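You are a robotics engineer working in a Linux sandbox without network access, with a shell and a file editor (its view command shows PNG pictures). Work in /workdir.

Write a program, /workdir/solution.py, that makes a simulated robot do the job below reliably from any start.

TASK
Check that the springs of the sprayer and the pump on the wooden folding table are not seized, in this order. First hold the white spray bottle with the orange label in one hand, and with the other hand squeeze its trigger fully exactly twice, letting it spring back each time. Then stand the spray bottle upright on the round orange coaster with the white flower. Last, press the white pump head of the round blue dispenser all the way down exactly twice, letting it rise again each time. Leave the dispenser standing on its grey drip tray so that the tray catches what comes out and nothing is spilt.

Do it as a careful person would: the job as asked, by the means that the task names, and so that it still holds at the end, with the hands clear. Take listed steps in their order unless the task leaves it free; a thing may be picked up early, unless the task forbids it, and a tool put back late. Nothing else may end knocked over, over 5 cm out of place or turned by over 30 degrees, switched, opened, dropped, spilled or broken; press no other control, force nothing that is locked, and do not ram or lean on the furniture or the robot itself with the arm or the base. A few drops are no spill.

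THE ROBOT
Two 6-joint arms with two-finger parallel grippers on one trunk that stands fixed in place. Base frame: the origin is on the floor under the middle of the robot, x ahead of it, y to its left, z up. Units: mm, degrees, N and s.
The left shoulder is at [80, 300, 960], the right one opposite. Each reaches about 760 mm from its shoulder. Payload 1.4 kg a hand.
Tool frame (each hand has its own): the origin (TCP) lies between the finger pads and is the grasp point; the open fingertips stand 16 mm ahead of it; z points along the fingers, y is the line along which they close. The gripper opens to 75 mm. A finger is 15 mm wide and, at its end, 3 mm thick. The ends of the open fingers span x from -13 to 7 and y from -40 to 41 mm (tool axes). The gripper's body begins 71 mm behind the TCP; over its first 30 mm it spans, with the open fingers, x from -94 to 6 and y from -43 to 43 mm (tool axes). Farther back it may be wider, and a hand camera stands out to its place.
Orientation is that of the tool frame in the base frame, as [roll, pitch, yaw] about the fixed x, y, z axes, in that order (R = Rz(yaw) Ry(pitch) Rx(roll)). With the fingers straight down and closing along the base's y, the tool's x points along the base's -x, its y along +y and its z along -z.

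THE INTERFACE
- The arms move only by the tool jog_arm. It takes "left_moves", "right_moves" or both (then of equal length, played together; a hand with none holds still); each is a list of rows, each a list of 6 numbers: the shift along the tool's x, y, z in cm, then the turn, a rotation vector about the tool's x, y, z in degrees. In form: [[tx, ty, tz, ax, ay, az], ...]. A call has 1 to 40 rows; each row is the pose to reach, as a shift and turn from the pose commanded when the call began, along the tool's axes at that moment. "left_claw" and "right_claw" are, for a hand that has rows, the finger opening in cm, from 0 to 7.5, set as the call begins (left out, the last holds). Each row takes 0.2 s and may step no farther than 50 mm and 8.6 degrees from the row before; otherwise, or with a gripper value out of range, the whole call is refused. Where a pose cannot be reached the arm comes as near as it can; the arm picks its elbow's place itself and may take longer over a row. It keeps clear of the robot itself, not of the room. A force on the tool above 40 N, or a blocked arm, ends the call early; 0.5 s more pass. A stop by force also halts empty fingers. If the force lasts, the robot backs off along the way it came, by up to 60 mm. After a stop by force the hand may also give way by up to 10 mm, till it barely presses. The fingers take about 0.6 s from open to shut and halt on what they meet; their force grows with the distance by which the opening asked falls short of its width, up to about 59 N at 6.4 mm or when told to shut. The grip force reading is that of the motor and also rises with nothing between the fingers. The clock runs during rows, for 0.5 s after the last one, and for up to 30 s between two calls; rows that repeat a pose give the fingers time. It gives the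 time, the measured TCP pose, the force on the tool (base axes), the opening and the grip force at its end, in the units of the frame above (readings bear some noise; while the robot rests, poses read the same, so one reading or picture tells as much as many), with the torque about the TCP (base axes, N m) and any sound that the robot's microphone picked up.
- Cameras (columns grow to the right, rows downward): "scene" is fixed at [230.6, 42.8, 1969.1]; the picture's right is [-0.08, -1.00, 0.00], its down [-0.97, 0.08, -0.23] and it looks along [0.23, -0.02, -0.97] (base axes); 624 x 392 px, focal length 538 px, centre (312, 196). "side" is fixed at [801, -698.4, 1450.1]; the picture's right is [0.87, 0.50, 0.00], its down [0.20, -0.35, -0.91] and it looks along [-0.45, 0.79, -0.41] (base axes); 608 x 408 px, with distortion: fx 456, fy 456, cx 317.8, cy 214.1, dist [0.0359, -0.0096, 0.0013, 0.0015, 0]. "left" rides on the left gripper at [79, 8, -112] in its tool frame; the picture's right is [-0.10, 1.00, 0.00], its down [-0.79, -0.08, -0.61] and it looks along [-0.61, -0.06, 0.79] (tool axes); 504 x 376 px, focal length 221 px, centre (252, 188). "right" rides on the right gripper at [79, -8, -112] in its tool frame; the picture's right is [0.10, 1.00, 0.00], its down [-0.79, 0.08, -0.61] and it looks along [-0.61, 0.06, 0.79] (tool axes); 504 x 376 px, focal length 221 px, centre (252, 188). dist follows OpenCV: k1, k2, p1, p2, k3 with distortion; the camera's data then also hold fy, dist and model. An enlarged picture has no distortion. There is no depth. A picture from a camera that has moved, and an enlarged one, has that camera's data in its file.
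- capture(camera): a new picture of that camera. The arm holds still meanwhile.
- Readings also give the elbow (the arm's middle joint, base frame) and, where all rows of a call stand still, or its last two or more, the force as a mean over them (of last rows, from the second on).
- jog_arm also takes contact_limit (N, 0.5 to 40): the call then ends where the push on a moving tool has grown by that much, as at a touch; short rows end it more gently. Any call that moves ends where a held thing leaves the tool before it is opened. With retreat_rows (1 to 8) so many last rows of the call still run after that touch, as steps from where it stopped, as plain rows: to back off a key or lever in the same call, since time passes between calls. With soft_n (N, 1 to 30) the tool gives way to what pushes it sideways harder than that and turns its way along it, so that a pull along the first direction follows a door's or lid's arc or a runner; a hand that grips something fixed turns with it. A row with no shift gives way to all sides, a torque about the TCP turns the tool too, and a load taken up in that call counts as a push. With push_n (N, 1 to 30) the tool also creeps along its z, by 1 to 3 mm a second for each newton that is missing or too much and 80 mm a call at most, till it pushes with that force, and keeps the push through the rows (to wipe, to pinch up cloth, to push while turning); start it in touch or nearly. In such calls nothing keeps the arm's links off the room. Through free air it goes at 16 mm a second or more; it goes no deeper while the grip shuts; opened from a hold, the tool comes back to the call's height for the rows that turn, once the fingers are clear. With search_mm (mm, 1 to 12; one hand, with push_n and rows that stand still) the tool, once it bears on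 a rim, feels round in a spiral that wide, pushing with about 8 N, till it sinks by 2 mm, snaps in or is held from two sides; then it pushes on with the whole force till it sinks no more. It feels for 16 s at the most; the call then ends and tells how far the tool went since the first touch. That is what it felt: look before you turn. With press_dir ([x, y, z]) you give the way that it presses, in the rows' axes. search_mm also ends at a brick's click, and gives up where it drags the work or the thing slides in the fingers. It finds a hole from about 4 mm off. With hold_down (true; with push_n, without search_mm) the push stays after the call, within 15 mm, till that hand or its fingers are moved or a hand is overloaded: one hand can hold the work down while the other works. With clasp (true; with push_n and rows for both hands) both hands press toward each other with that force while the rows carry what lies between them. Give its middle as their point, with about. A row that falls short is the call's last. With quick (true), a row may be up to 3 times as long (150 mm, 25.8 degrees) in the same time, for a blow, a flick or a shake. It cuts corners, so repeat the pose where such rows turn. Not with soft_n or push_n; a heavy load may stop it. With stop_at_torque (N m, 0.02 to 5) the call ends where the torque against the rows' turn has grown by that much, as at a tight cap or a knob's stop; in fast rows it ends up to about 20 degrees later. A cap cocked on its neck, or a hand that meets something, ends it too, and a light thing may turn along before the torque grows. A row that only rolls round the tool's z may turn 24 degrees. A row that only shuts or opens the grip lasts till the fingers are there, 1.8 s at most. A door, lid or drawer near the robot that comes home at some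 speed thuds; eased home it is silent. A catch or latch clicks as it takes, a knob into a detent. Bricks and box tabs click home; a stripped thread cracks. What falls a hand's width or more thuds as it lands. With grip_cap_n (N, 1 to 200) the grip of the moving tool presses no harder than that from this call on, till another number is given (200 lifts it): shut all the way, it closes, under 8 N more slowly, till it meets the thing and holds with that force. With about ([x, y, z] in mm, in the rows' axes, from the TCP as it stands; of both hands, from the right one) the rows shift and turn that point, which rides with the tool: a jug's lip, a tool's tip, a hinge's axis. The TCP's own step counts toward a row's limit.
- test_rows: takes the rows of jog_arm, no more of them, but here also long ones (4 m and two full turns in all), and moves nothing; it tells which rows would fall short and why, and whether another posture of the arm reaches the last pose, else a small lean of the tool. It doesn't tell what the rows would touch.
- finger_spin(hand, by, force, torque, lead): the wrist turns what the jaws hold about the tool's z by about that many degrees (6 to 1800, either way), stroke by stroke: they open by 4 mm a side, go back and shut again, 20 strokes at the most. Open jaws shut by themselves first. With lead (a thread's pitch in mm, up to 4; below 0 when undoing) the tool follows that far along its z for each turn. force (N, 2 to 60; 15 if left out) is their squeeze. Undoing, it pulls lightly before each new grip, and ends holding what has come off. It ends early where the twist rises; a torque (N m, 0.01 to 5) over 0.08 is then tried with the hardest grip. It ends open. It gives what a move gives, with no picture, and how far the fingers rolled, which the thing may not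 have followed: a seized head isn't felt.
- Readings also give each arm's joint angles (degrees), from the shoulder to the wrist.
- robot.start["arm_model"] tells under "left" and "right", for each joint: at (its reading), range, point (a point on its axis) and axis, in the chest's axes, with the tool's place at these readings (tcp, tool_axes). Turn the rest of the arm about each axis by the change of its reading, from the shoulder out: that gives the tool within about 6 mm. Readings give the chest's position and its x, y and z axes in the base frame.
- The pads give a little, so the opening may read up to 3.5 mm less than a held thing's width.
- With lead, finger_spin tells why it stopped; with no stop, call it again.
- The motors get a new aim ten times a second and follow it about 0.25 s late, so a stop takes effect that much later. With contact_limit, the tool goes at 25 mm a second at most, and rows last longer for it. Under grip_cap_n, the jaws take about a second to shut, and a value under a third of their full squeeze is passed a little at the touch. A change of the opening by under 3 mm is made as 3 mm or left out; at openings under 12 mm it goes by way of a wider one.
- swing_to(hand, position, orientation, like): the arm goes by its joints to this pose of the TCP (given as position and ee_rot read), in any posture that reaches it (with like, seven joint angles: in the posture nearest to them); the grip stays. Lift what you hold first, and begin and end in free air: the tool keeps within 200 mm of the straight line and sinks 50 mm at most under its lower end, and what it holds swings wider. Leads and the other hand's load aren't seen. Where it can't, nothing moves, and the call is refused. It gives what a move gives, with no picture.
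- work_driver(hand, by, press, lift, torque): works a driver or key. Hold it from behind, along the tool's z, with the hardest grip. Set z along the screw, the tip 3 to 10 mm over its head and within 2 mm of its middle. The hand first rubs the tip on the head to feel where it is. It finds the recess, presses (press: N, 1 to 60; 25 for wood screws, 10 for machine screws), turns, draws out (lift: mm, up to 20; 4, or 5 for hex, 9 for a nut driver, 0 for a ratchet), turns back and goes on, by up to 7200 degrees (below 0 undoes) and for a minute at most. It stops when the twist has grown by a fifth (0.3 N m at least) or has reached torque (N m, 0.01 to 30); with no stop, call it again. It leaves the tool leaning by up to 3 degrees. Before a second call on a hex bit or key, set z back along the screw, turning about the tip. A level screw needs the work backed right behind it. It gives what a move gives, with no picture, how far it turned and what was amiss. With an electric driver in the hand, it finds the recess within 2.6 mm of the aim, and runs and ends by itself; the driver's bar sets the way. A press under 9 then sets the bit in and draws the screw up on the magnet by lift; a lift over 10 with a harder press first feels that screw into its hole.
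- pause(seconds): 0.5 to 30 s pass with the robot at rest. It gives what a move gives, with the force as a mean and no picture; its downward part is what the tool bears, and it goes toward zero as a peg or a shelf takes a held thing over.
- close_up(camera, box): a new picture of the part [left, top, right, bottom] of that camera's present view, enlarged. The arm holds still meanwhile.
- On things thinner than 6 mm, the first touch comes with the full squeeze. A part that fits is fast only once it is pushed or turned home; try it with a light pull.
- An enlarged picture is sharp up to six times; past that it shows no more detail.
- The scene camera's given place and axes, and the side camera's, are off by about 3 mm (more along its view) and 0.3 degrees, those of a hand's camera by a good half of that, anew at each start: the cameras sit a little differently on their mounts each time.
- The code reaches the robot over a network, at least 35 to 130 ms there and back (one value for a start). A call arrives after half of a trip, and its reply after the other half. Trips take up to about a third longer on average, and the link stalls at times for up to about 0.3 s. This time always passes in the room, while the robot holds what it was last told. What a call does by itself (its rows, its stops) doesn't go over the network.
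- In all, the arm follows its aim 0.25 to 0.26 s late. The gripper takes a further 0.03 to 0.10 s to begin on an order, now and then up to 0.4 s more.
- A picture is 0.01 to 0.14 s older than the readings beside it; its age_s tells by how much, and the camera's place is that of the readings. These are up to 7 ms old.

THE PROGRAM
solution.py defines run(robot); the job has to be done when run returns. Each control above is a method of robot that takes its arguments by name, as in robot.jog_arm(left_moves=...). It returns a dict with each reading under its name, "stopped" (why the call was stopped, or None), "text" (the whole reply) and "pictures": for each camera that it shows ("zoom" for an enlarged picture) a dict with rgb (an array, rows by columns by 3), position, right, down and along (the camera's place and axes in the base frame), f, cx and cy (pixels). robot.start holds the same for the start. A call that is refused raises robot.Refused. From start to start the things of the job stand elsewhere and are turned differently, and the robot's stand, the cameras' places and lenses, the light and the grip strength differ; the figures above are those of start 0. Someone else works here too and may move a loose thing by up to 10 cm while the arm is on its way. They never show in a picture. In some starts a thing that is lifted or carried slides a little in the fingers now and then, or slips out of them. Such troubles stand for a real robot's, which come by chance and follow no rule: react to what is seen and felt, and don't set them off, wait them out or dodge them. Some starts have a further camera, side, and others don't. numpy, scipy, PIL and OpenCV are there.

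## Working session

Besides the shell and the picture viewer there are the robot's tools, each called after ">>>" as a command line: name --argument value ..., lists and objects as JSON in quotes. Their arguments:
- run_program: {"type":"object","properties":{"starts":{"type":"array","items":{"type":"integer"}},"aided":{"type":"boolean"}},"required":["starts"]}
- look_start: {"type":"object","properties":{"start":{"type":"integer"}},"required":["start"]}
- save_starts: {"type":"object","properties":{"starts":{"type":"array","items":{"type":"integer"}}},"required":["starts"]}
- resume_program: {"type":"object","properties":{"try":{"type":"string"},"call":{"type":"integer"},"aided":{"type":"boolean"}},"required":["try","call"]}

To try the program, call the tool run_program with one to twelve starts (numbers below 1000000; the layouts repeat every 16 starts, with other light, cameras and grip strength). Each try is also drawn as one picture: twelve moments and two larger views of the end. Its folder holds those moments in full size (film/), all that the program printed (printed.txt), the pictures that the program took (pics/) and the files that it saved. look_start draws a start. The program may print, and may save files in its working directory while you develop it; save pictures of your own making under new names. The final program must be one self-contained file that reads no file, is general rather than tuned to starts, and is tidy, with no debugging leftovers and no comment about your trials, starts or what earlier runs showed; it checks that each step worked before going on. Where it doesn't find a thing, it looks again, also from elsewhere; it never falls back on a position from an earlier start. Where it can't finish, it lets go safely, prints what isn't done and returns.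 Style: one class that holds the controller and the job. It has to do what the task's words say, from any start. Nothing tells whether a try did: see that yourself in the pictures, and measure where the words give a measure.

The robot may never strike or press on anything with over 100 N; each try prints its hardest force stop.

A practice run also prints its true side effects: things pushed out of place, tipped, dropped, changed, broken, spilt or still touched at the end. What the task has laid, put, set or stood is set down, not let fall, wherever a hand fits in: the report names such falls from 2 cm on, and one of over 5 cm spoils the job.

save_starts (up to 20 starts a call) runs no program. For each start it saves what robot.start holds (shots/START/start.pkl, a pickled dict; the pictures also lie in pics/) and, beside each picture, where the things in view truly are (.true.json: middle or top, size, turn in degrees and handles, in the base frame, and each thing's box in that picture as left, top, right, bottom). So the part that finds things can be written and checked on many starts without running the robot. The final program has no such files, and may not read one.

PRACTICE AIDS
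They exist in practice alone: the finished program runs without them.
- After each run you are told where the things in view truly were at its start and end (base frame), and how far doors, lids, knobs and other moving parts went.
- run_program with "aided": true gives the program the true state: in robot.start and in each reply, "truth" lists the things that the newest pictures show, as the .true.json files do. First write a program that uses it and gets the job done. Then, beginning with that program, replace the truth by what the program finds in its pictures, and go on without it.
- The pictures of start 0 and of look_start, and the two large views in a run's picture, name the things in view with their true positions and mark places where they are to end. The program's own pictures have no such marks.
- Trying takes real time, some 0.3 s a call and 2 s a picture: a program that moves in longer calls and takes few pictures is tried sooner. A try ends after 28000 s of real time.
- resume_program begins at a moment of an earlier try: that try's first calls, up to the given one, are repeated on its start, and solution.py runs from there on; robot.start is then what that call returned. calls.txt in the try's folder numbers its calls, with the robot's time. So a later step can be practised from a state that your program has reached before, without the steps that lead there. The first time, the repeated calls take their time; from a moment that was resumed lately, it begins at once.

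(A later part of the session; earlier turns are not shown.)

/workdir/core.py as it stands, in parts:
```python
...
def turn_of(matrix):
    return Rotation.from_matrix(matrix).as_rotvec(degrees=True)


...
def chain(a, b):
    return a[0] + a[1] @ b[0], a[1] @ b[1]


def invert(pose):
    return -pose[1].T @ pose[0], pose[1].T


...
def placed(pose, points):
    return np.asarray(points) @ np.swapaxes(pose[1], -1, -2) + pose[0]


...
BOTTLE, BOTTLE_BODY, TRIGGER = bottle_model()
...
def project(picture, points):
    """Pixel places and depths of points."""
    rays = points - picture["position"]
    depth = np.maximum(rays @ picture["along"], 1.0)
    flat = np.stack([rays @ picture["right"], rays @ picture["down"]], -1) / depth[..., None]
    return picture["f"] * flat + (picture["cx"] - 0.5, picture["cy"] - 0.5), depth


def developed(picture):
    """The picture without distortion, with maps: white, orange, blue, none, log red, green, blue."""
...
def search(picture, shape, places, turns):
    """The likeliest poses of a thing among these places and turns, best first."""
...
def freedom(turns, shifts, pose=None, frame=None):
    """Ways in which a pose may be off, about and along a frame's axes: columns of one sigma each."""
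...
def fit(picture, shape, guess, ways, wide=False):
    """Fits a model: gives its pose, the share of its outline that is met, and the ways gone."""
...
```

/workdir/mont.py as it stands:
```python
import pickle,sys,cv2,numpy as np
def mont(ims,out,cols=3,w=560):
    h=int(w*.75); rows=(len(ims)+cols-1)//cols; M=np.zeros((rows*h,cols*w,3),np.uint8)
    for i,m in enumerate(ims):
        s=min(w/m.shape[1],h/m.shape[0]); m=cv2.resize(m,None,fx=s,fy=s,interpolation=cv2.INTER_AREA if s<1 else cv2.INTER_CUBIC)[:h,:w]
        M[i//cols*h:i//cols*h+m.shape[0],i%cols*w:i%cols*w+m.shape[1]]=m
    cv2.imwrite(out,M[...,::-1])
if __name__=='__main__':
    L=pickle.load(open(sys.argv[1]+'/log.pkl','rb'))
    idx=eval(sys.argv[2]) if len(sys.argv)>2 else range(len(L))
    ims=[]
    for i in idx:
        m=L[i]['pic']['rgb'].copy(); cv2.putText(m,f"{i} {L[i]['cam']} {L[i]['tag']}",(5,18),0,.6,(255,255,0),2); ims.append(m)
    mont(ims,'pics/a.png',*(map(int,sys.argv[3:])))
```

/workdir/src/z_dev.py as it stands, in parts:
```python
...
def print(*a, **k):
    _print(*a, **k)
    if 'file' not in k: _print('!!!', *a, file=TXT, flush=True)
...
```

View /workdir/pics/a.png

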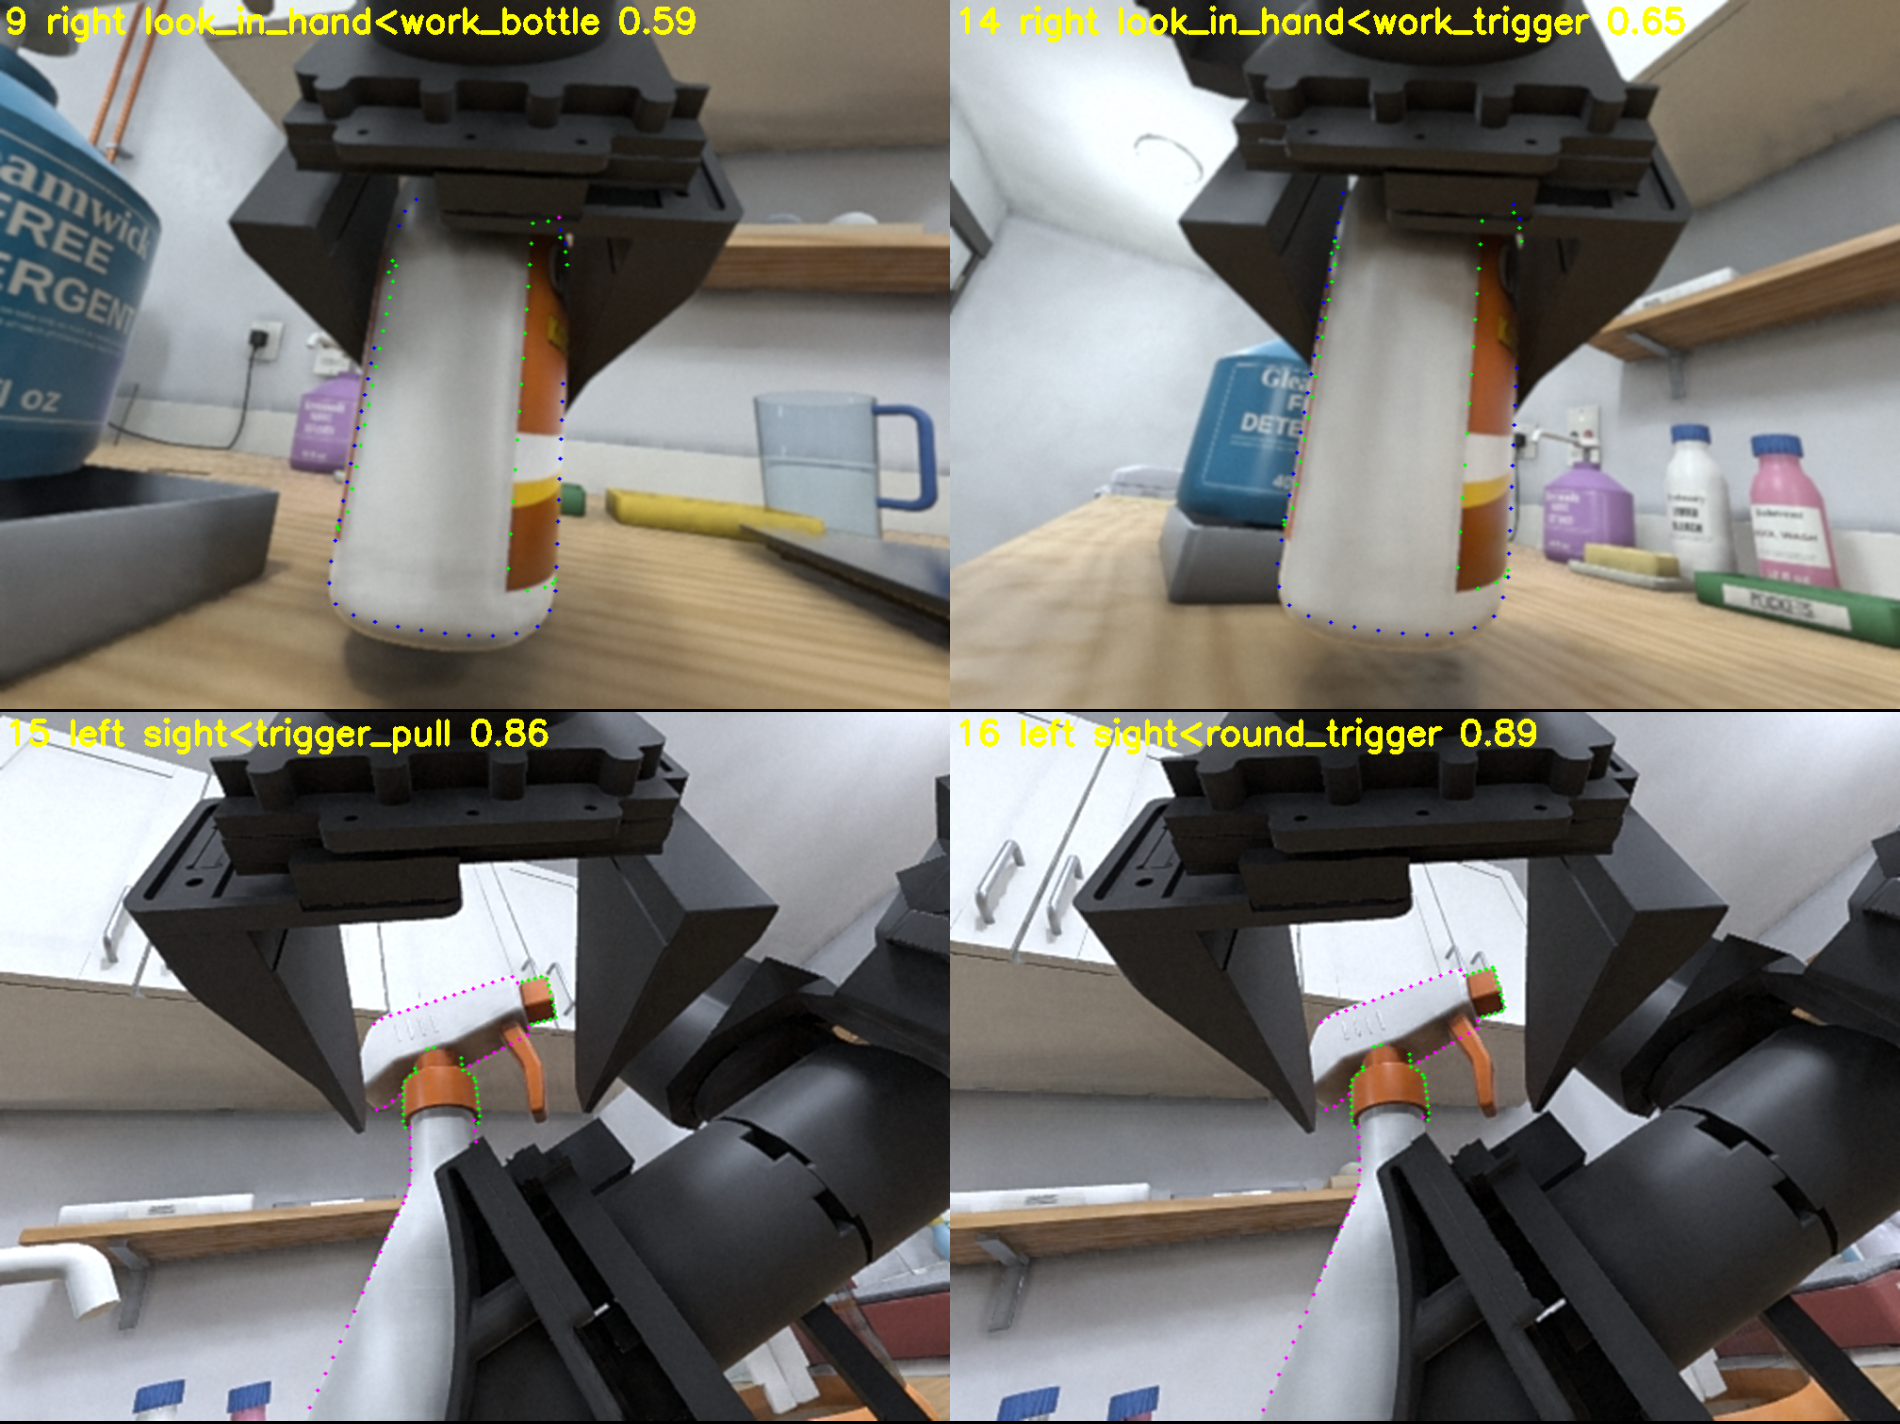

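```bash
cd /workdir && cat > bx.py <<'E'
import pickle,numpy as np,cv2
from core import *
from mont import mont
ims=[]
for run in ('031_start9021','031_start9017','031_start9022','031_start7014'):
    L=pickle.load(open(f'runs/{run}/log.pkl','rb'))
    e=next(e for e in L if 'trigger_pull' in e['tag']); cam=dict(e['fits'][-1]['cam']); R=e['poses']['right']
    S=5; m=cv2.resize(e['pic']['rgb'],None,fx=S,fy=S,interpolation=cv2.INTER_CUBIC); m=(255*(m/255.)**0.55).astype('u1')
    side=np.sign(placed(invert(R),cam['position'])[1])
    for x in range(-110,-69,10):
        for z in range(-140,-69,10):
            u=(project(cam,placed(R,np.array([x,10*side,z],float)))[0]+.5)*S
            cv2.circle(m,tuple(int(a) for a in u),3,(255,0,0) if (x,z)==(-100,-100) else (0,255,0),-1)
    u=(project(cam,placed(R,np.array([-94,10*side,-101.])))[0]+.5)*S; u=u.astype(int)
    ims.append(m[max(0,u[1]-300):u[1]+300,max(0,u[0]-400):u[0]+400][::-1,::-1].copy())
    print(run,'knuckle',placed(invert(e['load']),(-94,0,-101)).round(1),'grip',invert(e['load'])[0].round(1))
mont(ims,'pics/a.png',2,800)
E
python bx.py
```

```text
031_start9021 knuckle [-56.6  -3.7 180.3] grip [-2.8 -1.2 53.3]
031_start9017 knuckle [-57.8   2.3 181.7] grip [-3.2  0.1 55. ]
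031_start9022 knuckle [-49.3  -0.4 187.1] grip [ 2.2 -0.6 59.1]
031_start7014 knuckle [-61.4  -2.7 185.7] grip [-2.9 -0.5 60.8]
```

View /workdir/pics/a.png

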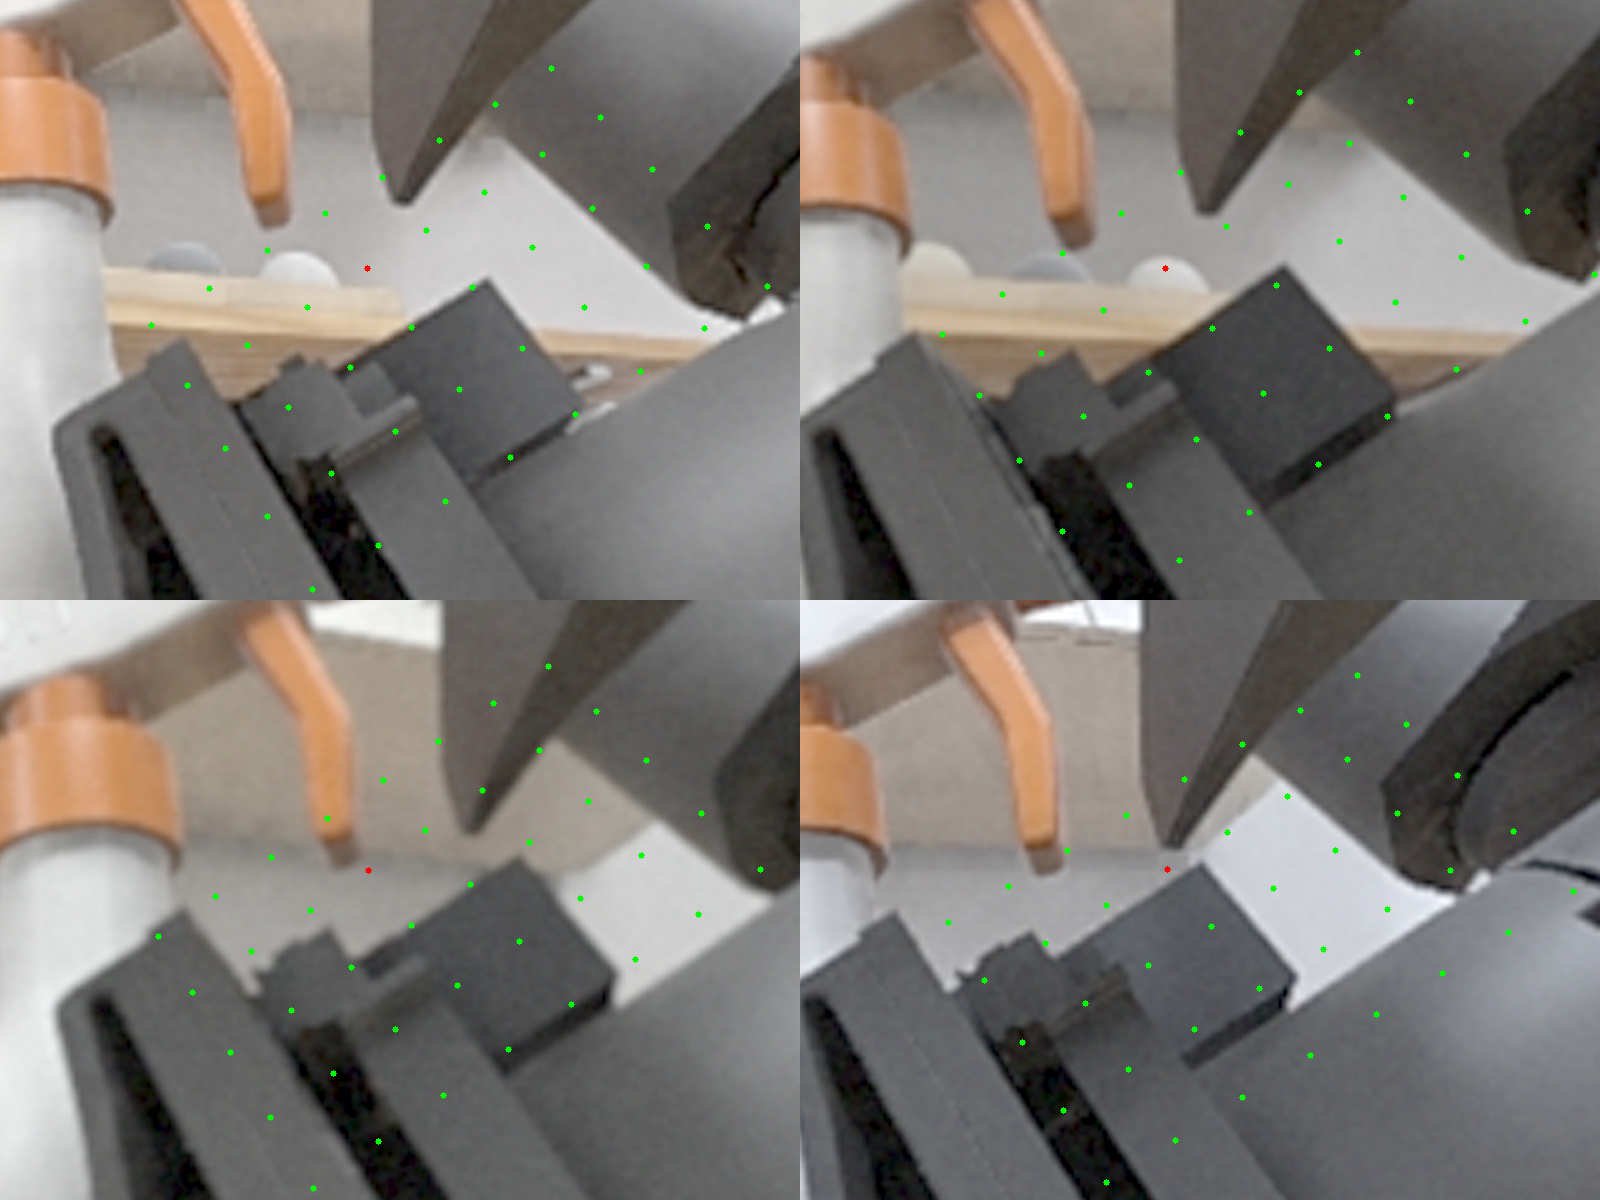

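```bash
cd /workdir && cat > ih.py <<'E'
import pickle,glob,numpy as np,sys
from multiprocessing import Pool
from core import *
PRI=eval(sys.argv[1])
def one(d):
    L=pickle.load(open(d,'rb')); out=[]
    e=next((e for e in L if 'look_in_hand<work_bottle' in e['tag']),None)
    if e is None: return ''
    pic=developed(e['pic']); cam=e['fits'][0]['cam']; pic.update({k:cam[k] for k in ('position','right','down','along','covers')})
    R=e['poses']['right']; guess=chain(R,e['load']); t=[v for k,v in e['T'].items() if k=='stain spray'][0]
    s=f"{d[5:-8]:16} true tilt {t[4]} prior tilt {np.degrees(np.arccos(guess[1][2,2])):.0f} |"
    for a,b in PRI:
        p,met,x=fit(pic,BOTTLE,guess,freedom(a,b,guess,R),True)
        rel=chain(invert(R),p); r=turn_of(rel[1]@e['load'][1].T)
        dk=placed(invert(rel),(-91,0,-112))[2]-placed(invert(e['load']),(-91,0,-112))[2]
        s+=f" {met:.2f} r[{r[0]:4.1f} {r[1]:4.1f} {r[2]:4.1f}] dk{dk:4.0f} |"
    return s
if __name__=='__main__':
    with Pool(2) as P:
        for r in P.imap(one,sorted(glob.glob('runs/03*/log.pkl'))): print(r)
E
OMP_NUM_THREADS=1 python ih.py '[((1,4,1),(5,1,5)),((2.5,4,2.5),(5,2.5,5)),((2.5,1.5,2.5),(5,2.5,5))]'
```

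```text
030_start1008    true tilt 1 prior tilt 1 | 0.80 r[ 0.3 -0.7 -0.4] dk   2 | 0.76 r[ 0.4 -0.4 -0.4] dk   0 | 0.78 r[ 0.4 -0.2 -0.5] dk  -0 |
030_start2001    true tilt 6 prior tilt 2 | 0.57 r[ 2.1  8.2  0.6] dk -12 | 0.58 r[ 2.4  4.5  0.2] dk  -5 | 0.61 r[ 2.4  1.7  0.2] dk  -5 |
030_start3010    true tilt 0 prior tilt 1 | 0.75 r[-0.1  0.3 -0.1] dk  -5 | 0.80 r[-0.2 -1.3 -0.1] dk  -1 | 0.73 r[-0.3 -0.4 -0.3] dk  -2 |
030_start4003    true tilt 2 prior tilt 1 | 0.94 r[-0.1 -1.0  0.2] dk   2 | 0.94 r[-0.1 -1.0  0.2] dk   2 | 0.90 r[-0.1 -0.6  0.2] dk   1 |
030_start5012    true tilt 1 prior tilt 0 | 0.87 r[-0.1 -2.1  0.3] dk   4 | 0.87 r[-0.0 -1.9  0.4] dk   4 | 0.88 r[-0.0 -1.4  0.3] dk   4 |
030_start6005    true tilt 5 prior tilt 1 | 0.63 r[ 1.1  3.9 -0.0] dk   5 | 0.70 r[ 1.3  4.3 -0.3] dk  -4 | 0.67 r[ 0.8  0.6 -0.8] dk  -5 |
030_start7014    true tilt 1 prior tilt 1 | 0.61 r[ 2.0  3.9  1.3] dk   0 | 0.63 r[ 2.6  3.4  1.7] dk   1 | 0.61 r[ 2.9  0.2  1.5] dk   3 |
030_start8007    true tilt 1 prior tilt 0 | 0.81 r[ 0.1 -0.8 -0.2] dk  -2 | 0.81 r[ 0.1 -0.6 -0.2] dk  -3 | 0.85 r[ 0.2 -0.5 -0.3] dk  -3 |
031_start6005    true tilt 10 prior tilt 2 | 0.44 r[ 2.6  6.6  1.3] dk -14 | 0.41 r[ 4.8  5.4  1.3] dk -12 | 0.39 r[ 4.9  1.1  1.5] dk  -9 |
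031_start7014    true tilt 1 prior tilt 1 | 0.58 r[ 1.7  4.1  1.3] dk  -0 | 0.62 r[ 2.2  2.9  1.7] dk   1 | 0.64 r[ 2.4  0.2  1.3] dk   3 |
031_start9016    true tilt 1 prior tilt 0 | 0.93 r[ 0.9 -0.6  0.4] dk   2 | 0.91 r[ 0.8 -0.3  0.3] dk   2 | 0.93 r[ 0.8 -0.3  0.3] dk   2 |
031_start9017    true tilt 1 prior tilt 0 | 0.89 r[-0.3 -0.7 -0.2] dk  -5 | 0.87 r[-0.3 -0.7 -0.2] dk  -5 | 0.87 r[-0.5 -0.2 -0.2] dk  -5 |
031_start9018    true tilt 1 prior tilt 1 | 0.89 r[ 0.4 -2.5  0.3] dk   2 | 0.87 r[ 0.5 -2.7  0.4] dk   2 | 0.84 r[ 0.4 -1.4  0.1] dk   2 |
031_start9019    true tilt 1 prior tilt 1 | 0.86 r[ 0.1 -0.6  0.5] dk   1 | 0.86 r[-0.1 -0.5  0.4] dk   1 | 0.87 r[-0.0 -0.3  0.4] dk   1 |
031_start9020    true tilt 0 prior tilt 0 | 0.86 r[-0.1 -2.0 -0.0] dk   6 | 0.86 r[ 0.0 -2.1  0.0] dk   6 | 0.91 r[-0.0 -1.3 -0.0] dk   6 |
031_start9021    true tilt 1 prior tilt 1 | 0.83 r[ 1.7 -0.6  0.8] dk  -4 | 0.79 r[ 2.0 -0.6  0.9] dk  -5 | 0.81 r[ 2.2 -0.3  0.8] dk  -5 |
031_start9022    true tilt 1 prior tilt 0 | 0.73 r[ 0.4 -0.4  0.3] dk   2 | 0.86 r[ 0.4 -0.9  0.6] dk   4 | 0.76 r[ 0.5 -0.3  0.3] dk   2 |
031_start9023    true tilt 0 prior tilt 1 | 0.89 r[-0.5 -0.5  0.2] dk   1 | 0.91 r[-0.4 -0.7  0.4] dk   1 | 0.88 r[-0.4 -0.4  0.4] dk   1 |
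```

```bash
cd /workdir && grep ' R \|!!!\|spray \[\|===' runs/031_start6005/dev.txt | grep -v 'creep<enter\|travel<\|grasp<work' | cut -c1-130 | sed -n 5,95p
```

```text
 11  10.7 R fingers<grasp [337.6, -340.0, 1112.3] h-0 t21.4 b0.1 F [1, 2, 1] w 74.9 0.1  
 26  29.5 R fingers<grasp [535.8, 25.6, 938.2] h6 t23.0 b0.2 F [-6, -4, 0] w 56.4 53.9  
 27  31.0 R lift<grasp [539.7, 25.3, 977.9] h6 t21.1 b5.9 F [-1, 0, -11] w 57.1 0.1  
        TRUE stain spray [536.0, 22.0, 1022.0, 5.0, 9]
!!! Trying again: the bottle has slid far down in the fingers.
=== CLEAR
 29  33.5 R set_down<park [522.6, 27.7, 972.0] h6 t13.4 b6.3 F [7, 4, -7] w 55.1 54.1  
        TRUE stain spray [515.0, 22.0, 1016.0, 5.0, 2]
 30  34.5 R set_down<park [524.2, 25.5, 969.7] h6 t12.9 b4.3 F [-4, -4, -2] w 55.1 53.6  
 31  35.5 R set_down<park [524.2, 25.7, 969.0] h6 t12.7 b2.0 F [-2, 0, 0] w 55.1 54.0  
 32  36.4 R set_down<park [523.9, 26.0, 968.6] h6 t12.6 b-0.0 F [0, 0, 3] w 55.1 54.1  
 33  38.2 R fingers<let_go [524.1, 26.5, 966.4] h6 t12.8 b0.0 F [-2, -1, 2] w 74.9 0.1  
        TRUE stain spray [515.0, 19.0, 1015.0, 6.0, 0]
 34  39.8 R creep<let_go [521.0, 25.7, 956.0] h5 t16.1 b-0.1 F [-4, -4, 0] w 74.9 0.0  
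 35  41.3 R creep<let_go [515.0, 26.8, 944.5] h5 t19.6 b-0.3 F [-3, -4, 0] w 74.9 0.0  
 36  42.9 R creep<let_go [511.8, 25.2, 936.3] h4 t23.3 b-0.0 F [-6, -5, 0] w 74.9 0.0  
 37  44.9 R withdraw<clear_hands [418.2, 17.7, 942.2] h5 t22.9 b-0.6 F [4, 3, 0] w 74.9 0.0  
 42  50.3 R fingers<grasp [337.9, -341.2, 1120.2] h-0 t19.5 b-0.2 F [-1, 1, -3] w 74.9 0.0  
 57  68.3 R fingers<grasp [516.2, 23.3, 937.7] h6 t23.2 b0.2 F [-4, -3, 0] w 56.8 54.1  
 58  69.9 R lift<grasp [514.8, 20.2, 955.5] h6 t23.9 b7.3 F [0, 0, -12] w 56.8 53.9  
        TRUE stain spray [515.0, 19.0, 1030.0, 5.0, 2]
 59  70.6 R lift<grasp [518.4, 24.2, 969.2] h6 t22.1 b6.7 F [0, 0, -8] w 57.4 0.0  
        TRUE stain spray [512.0, 19.0, 1018.0, 6.0, 5]
!!! Trying again: the bottle has slid far down in the fingers.
=== CLEAR
 61  72.5 R set_down<park [513.1, 24.5, 966.6] h6 t17.5 b6.5 F [6, 5, -5] w 55.1 53.7  
        TRUE stain spray [503.0, 18.0, 1015.0, 5.0, 0]
 62  73.5 R set_down<park [512.3, 24.6, 966.3] h6 t18.0 b4.5 F [2, 0, -8] w 55.1 54.0  
 63  74.4 R set_down<park [512.0, 23.9, 965.2] h6 t17.5 b1.4 F [4, 4, -1] w 55.1 54.1  
 64  75.3 R set_down<park [511.8, 23.3, 964.3] h5 t17.7 b-0.3 F [0, -1, 0] w 55.1 53.9  
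 65  77.0 R fingers<let_go [511.6, 23.5, 964.2] h6 t17.8 b-0.2 F [0, -1, 1] w 74.9 0.0  
 66  78.2 R creep<let_go [508.9, 22.1, 954.3] h5 t19.5 b-0.3 F [-2, -2, 2] w 74.9 0.0  
 67  79.4 R creep<let_go [503.8, 24.9, 944.4] h5 t21.5 b-0.2 F [-4, -5, 0] w 74.9 0.0  
 68  80.5 R creep<let_go [500.5, 24.9, 937.5] h5 t23.0 b-0.1 F [-5, -6, 0] w 74.9 0.0  
 69  82.5 R withdraw<clear_hands [405.3, 18.9, 940.0] h5 t23.4 b0.4 F [2, 3, -1] w 74.9 0.0  
 74  87.8 R fingers<grasp [335.5, -339.3, 1113.3] h-0 t20.4 b0.3 F [-1, 1, -3] w 74.9 0.1  
 89 106.0 R fingers<grasp [501.4, 21.3, 938.7] h5 t23.0 b0.3 F [-4, -2, 2] w 56.4 54.4  
 90 108.1 R lift<grasp [500.8, 17.7, 968.6] h4 t22.7 b7.0 F [1, 1, -1] w 55.1 54.1  
        TRUE stain spray [498.0, 14.0, 1021.0, 5.0, 5]
!!! Trying again: the bottle has slid far down in the fingers.
=== CLEAR
 92 110.0 R set_down<park [494.8, 18.1, 964.1] h4 t18.3 b7.1 F [4, 5, -1] w 55.1 54.2  
        TRUE stain spray [490.0, 12.0, 1015.0, 4.0, 1]
 93 111.0 R set_down<park [494.6, 17.8, 962.8] h4 t17.7 b3.5 F [0, -1, -1] w 55.1 53.9  
 94 111.8 R set_down<park [495.5, 17.0, 962.6] h4 t18.0 b1.7 F [2, 2, 0] w 55.1 53.7  
 95 112.8 R set_down<park [494.0, 17.8, 962.2] h4 t18.4 b0.0 F [3, 1, -1] w 55.1 54.1  
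 96 114.5 R fingers<let_go [493.7, 17.7, 962.1] h4 t18.5 b0.2 F [2, 2, -3] w 74.9 0.2  
 97 115.5 R creep<let_go [490.5, 19.2, 954.0] h4 t19.9 b0.1 F [-3, -4, 0] w 74.9 0.1  
 98 116.6 R creep<let_go [485.4, 15.7, 940.7] h3 t21.9 b0.2 F [0, 0, 2] w 74.9 0.1  
 99 117.6 R creep<let_go [481.9, 16.9, 936.2] h3 t22.8 b-0.3 F [-2, -4, 0] w 74.9 0.1  
100 119.6 R withdraw<clear_hands [386.0, 9.7, 936.0] h3 t23.4 b0.4 F [3, 4, -1] w 74.9 0.1  
105 124.7 R fingers<grasp [336.6, -342.3, 1115.0] h-0 t20.8 b0.6 F [1, 1, -2] w 74.9 0.1  
120 142.8 R fingers<grasp [485.9, 13.8, 935.8] h4 t23.5 b0.7 F [-2, 0, 2] w 56.8 53.6  
121 144.1 R lift<grasp [487.1, 11.6, 954.5] h4 t24.3 b7.7 F [4, 5, -11] w 56.8 53.5  
        TRUE stain spray [492.0, 10.0, 1031.0, 3.0, 2]
122 145.0 R lift<grasp [485.2, 14.6, 960.9] h4 t23.5 b7.8 F [6, 5, -7] w 56.8 54.1  
        TRUE stain spray [491.0, 10.0, 1037.0, 3.0, 1]
124 149.1 R bring<present_bottle [485.6, 10.5, 970.7] h55 t22.4 b6.4 F [-7, -3, -8] w 56.8 54.0  
        TRUE stain spray [487.0, 3.0, 1050.0, 54.0, 2]
126 150.1 R lift<bring [482.4, 8.5, 951.2] h55 t26.5 b7.9 F [-8, -4, -8] w 56.8 53.7  
        TRUE stain spray [489.0, 4.0, 1030.0, 54.0, 3]
127 150.9 R lift<bring [489.0, 13.3, 963.4] h55 t24.6 b7.7 F [-6, -4, -8] w 56.8 53.8  
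        TRUE stain spray [494.0, 6.0, 1042.0, 54.0, 2]
        TRUE stain spray [497.0, 5.0, 1042.0, 53.0, 3]
        TRUE stain spray [503.0, -2.0, 1042.0, 51.0, 3]
        TRUE stain spray [509.0, -11.0, 1041.0, 49.0, 3]
        TRUE stain spray [516.0, -19.0, 1042.0, 47.0, 3]
        TRUE stain spray [499.0, 6.0, 1045.0, 52.0, 2]
186 213.2 R lift<stand_bottle [488.0, 6.0, 951.5] h54 t21.4 b8.1 F [6, 2, -8] w 56.4 53.7  
        TRUE stain spray [492.0, 0.0, 1030.0, 53.0, 1]
187 214.0 R lift<stand_bottle [491.3, 9.5, 961.1] h54 t19.5 b7.8 F [5, 2, -10] w 56.4 53.4  
        TRUE stain spray [493.0, 1.0, 1036.0, 54.0, 1]
189 215.4 R bring<stand_bottle [480.4, -21.8, 966.1] h46 t19.3 b7.5 F [8, 5, -7] w 56.4 52.8  
        TRUE stain spray [481.0, -29.0, 1041.0, 45.0, 2]
190 216.7 R bring<stand_bottle [468.1, -52.2, 968.1] h38 t19.2 b7.2 F [7, 3, -10] w 56.4 53.0  
        TRUE stain spray [469.0, -59.0, 1045.0, 37.0, 2]
191 217.8 R bring<stand_bottle [455.1, -82.9, 967.6] h29 t19.6 b7.3 F [4, 2, -10] w 56.4 53.1  
        TRUE stain spray [456.0, -90.0, 1045.0, 28.0, 2]
194 219.3 R stand_bottle<work_bottle [453.6, -84.5, 950.1] h29 t23.4 b8.1 F [-8, -5, -7] w 56.4 53.2  
        TRUE stain spray [459.0, -81.0, 1022.0, 29.0, 3]
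195 220.1 R stand_bottle<work_bottle [455.5, -81.2, 957.8] h29 t21.8 b7.8 F [1, 0, -12] w 56.4 53.3  
        TRUE stain spray [459.0, -78.0, 1029.0, 29.0, 1]
196 221.1 R set_down<stand_bottle [458.1, -79.3, 948.1] h29 t21.3 b7.3 F [0, 0, -3] w 56.4 53.2  
        TRUE stain spray [461.0, -76.0, 1020.0, 30.0, 1]
197 222.0 R set_down<stand_bottle [458.9, -81.6, 947.8] h29 t21.7 b4.2 F [1, 2, -7] w 56.4 52.9  
198 223.0 R set_down<stand_bottle [455.4, -81.5, 946.9] h29 t22.1 b2.1 F [2, 0, -2] w 56.4 53.0  
199 224.0 R set_down<stand_bottle [455.3, -81.1, 946.2] h29 t22.3 b0.1 F [-4, -3, 2] w 56.4 52.9  
200 225.7 R fingers<let_go [455.7, -81.3, 943.8] h29 t22.8 b0.5 F [-3, -3, 1] w 74.9 0.0  
        TRUE stain spray [457.0, -79.0, 1020.0, 29.0, 0]
=== CLEAR
201 227.7 R withdraw<clear_hands [373.0, -129.2, 948.9] h29 t22.3 b-0.4 F [5, 3, 0] w 74.9 0.1  
```

```bash
cd /workdir && python - <<'E'
import glob,re,numpy as np
for d in sorted(glob.glob('runs/031*/dev.txt')):
    rows=[];p=None
    for l in open(d):
        m=re.search(r' L slide_dispenser\S* \[([^\]]*)\]',l)
        if m: p=np.array(eval(m.group(1)))
        if l.startswith('   PUSH') and float(l.split()[1])>0: rows.append((float(l.split()[1]),p[1],eval(l.split(None,2)[2])[0]))
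    r=np.array(rows); print(d[5:-8],' '.join(f'{f:.2f}:{y-r[0,1]:.1f}/{-s:.1f}' for f,y,s in r[-7:]))
E
```

```text
031_start6005 4.75:0.3/0.3 5.00:1.1/0.9 5.25:2.0/2.0 5.50:2.3/2.2 5.75:3.6/3.1 6.00:5.7/5.4 6.25:8.0/7.7
031_start7014 4.00:0.0/0.3 4.25:0.1/0.4 4.50:2.8/2.9 4.75:3.0/3.0 5.00:4.8/4.9 5.25:8.4/8.3
031_start9016 4.75:0.7/0.6 5.00:1.2/0.7 5.25:1.4/0.6 5.50:3.9/3.1 5.75:4.1/4.6 6.00:7.0/5.8 6.25:12.0/10.5
031_start9017 4.75:0.6/0.4 5.00:1.4/1.6 5.25:2.6/2.2 5.50:4.0/3.5 5.75:5.2/4.7 6.00:5.8/5.5 6.25:8.5/8.0
031_start9018 4.75:0.7/0.5 5.00:1.5/1.3 5.25:1.6/1.4 5.50:4.6/3.7 5.75:5.8/5.0 6.00:6.0/5.2 6.25:9.3/8.3
031_start9019 5.25:1.0/0.6 5.50:1.4/0.9 5.75:4.4/3.8 6.00:4.7/4.0 6.25:4.9/4.1 6.50:7.4/6.4 6.75:9.8/8.9
031_start9020 4.50:0.8/0.8 4.75:1.0/0.9 5.00:2.5/2.4 5.25:4.5/4.0 5.50:4.9/4.2 5.75:6.2/5.9 6.00:8.7/8.1
031_start9021 4.75:0.3/0.5 5.00:1.6/1.3 5.25:3.5/3.4 5.50:3.6/3.5 5.75:5.0/4.6 6.00:6.5/5.9 6.25:8.2/7.4
031_start9022 4.25:0.2/0.4 4.50:1.6/1.5 4.75:3.8/3.9 5.00:4.0/4.1 5.25:5.4/5.3 5.50:6.9/6.7 5.75:10.2/10.0
031_start9023 5.50:2.7/2.1 5.75:3.1/2.5 6.00:4.4/3.4 6.25:7.2/6.1 6.50:7.7/6.7 6.75:8.4/6.9 7.00:13.0/11.7
```

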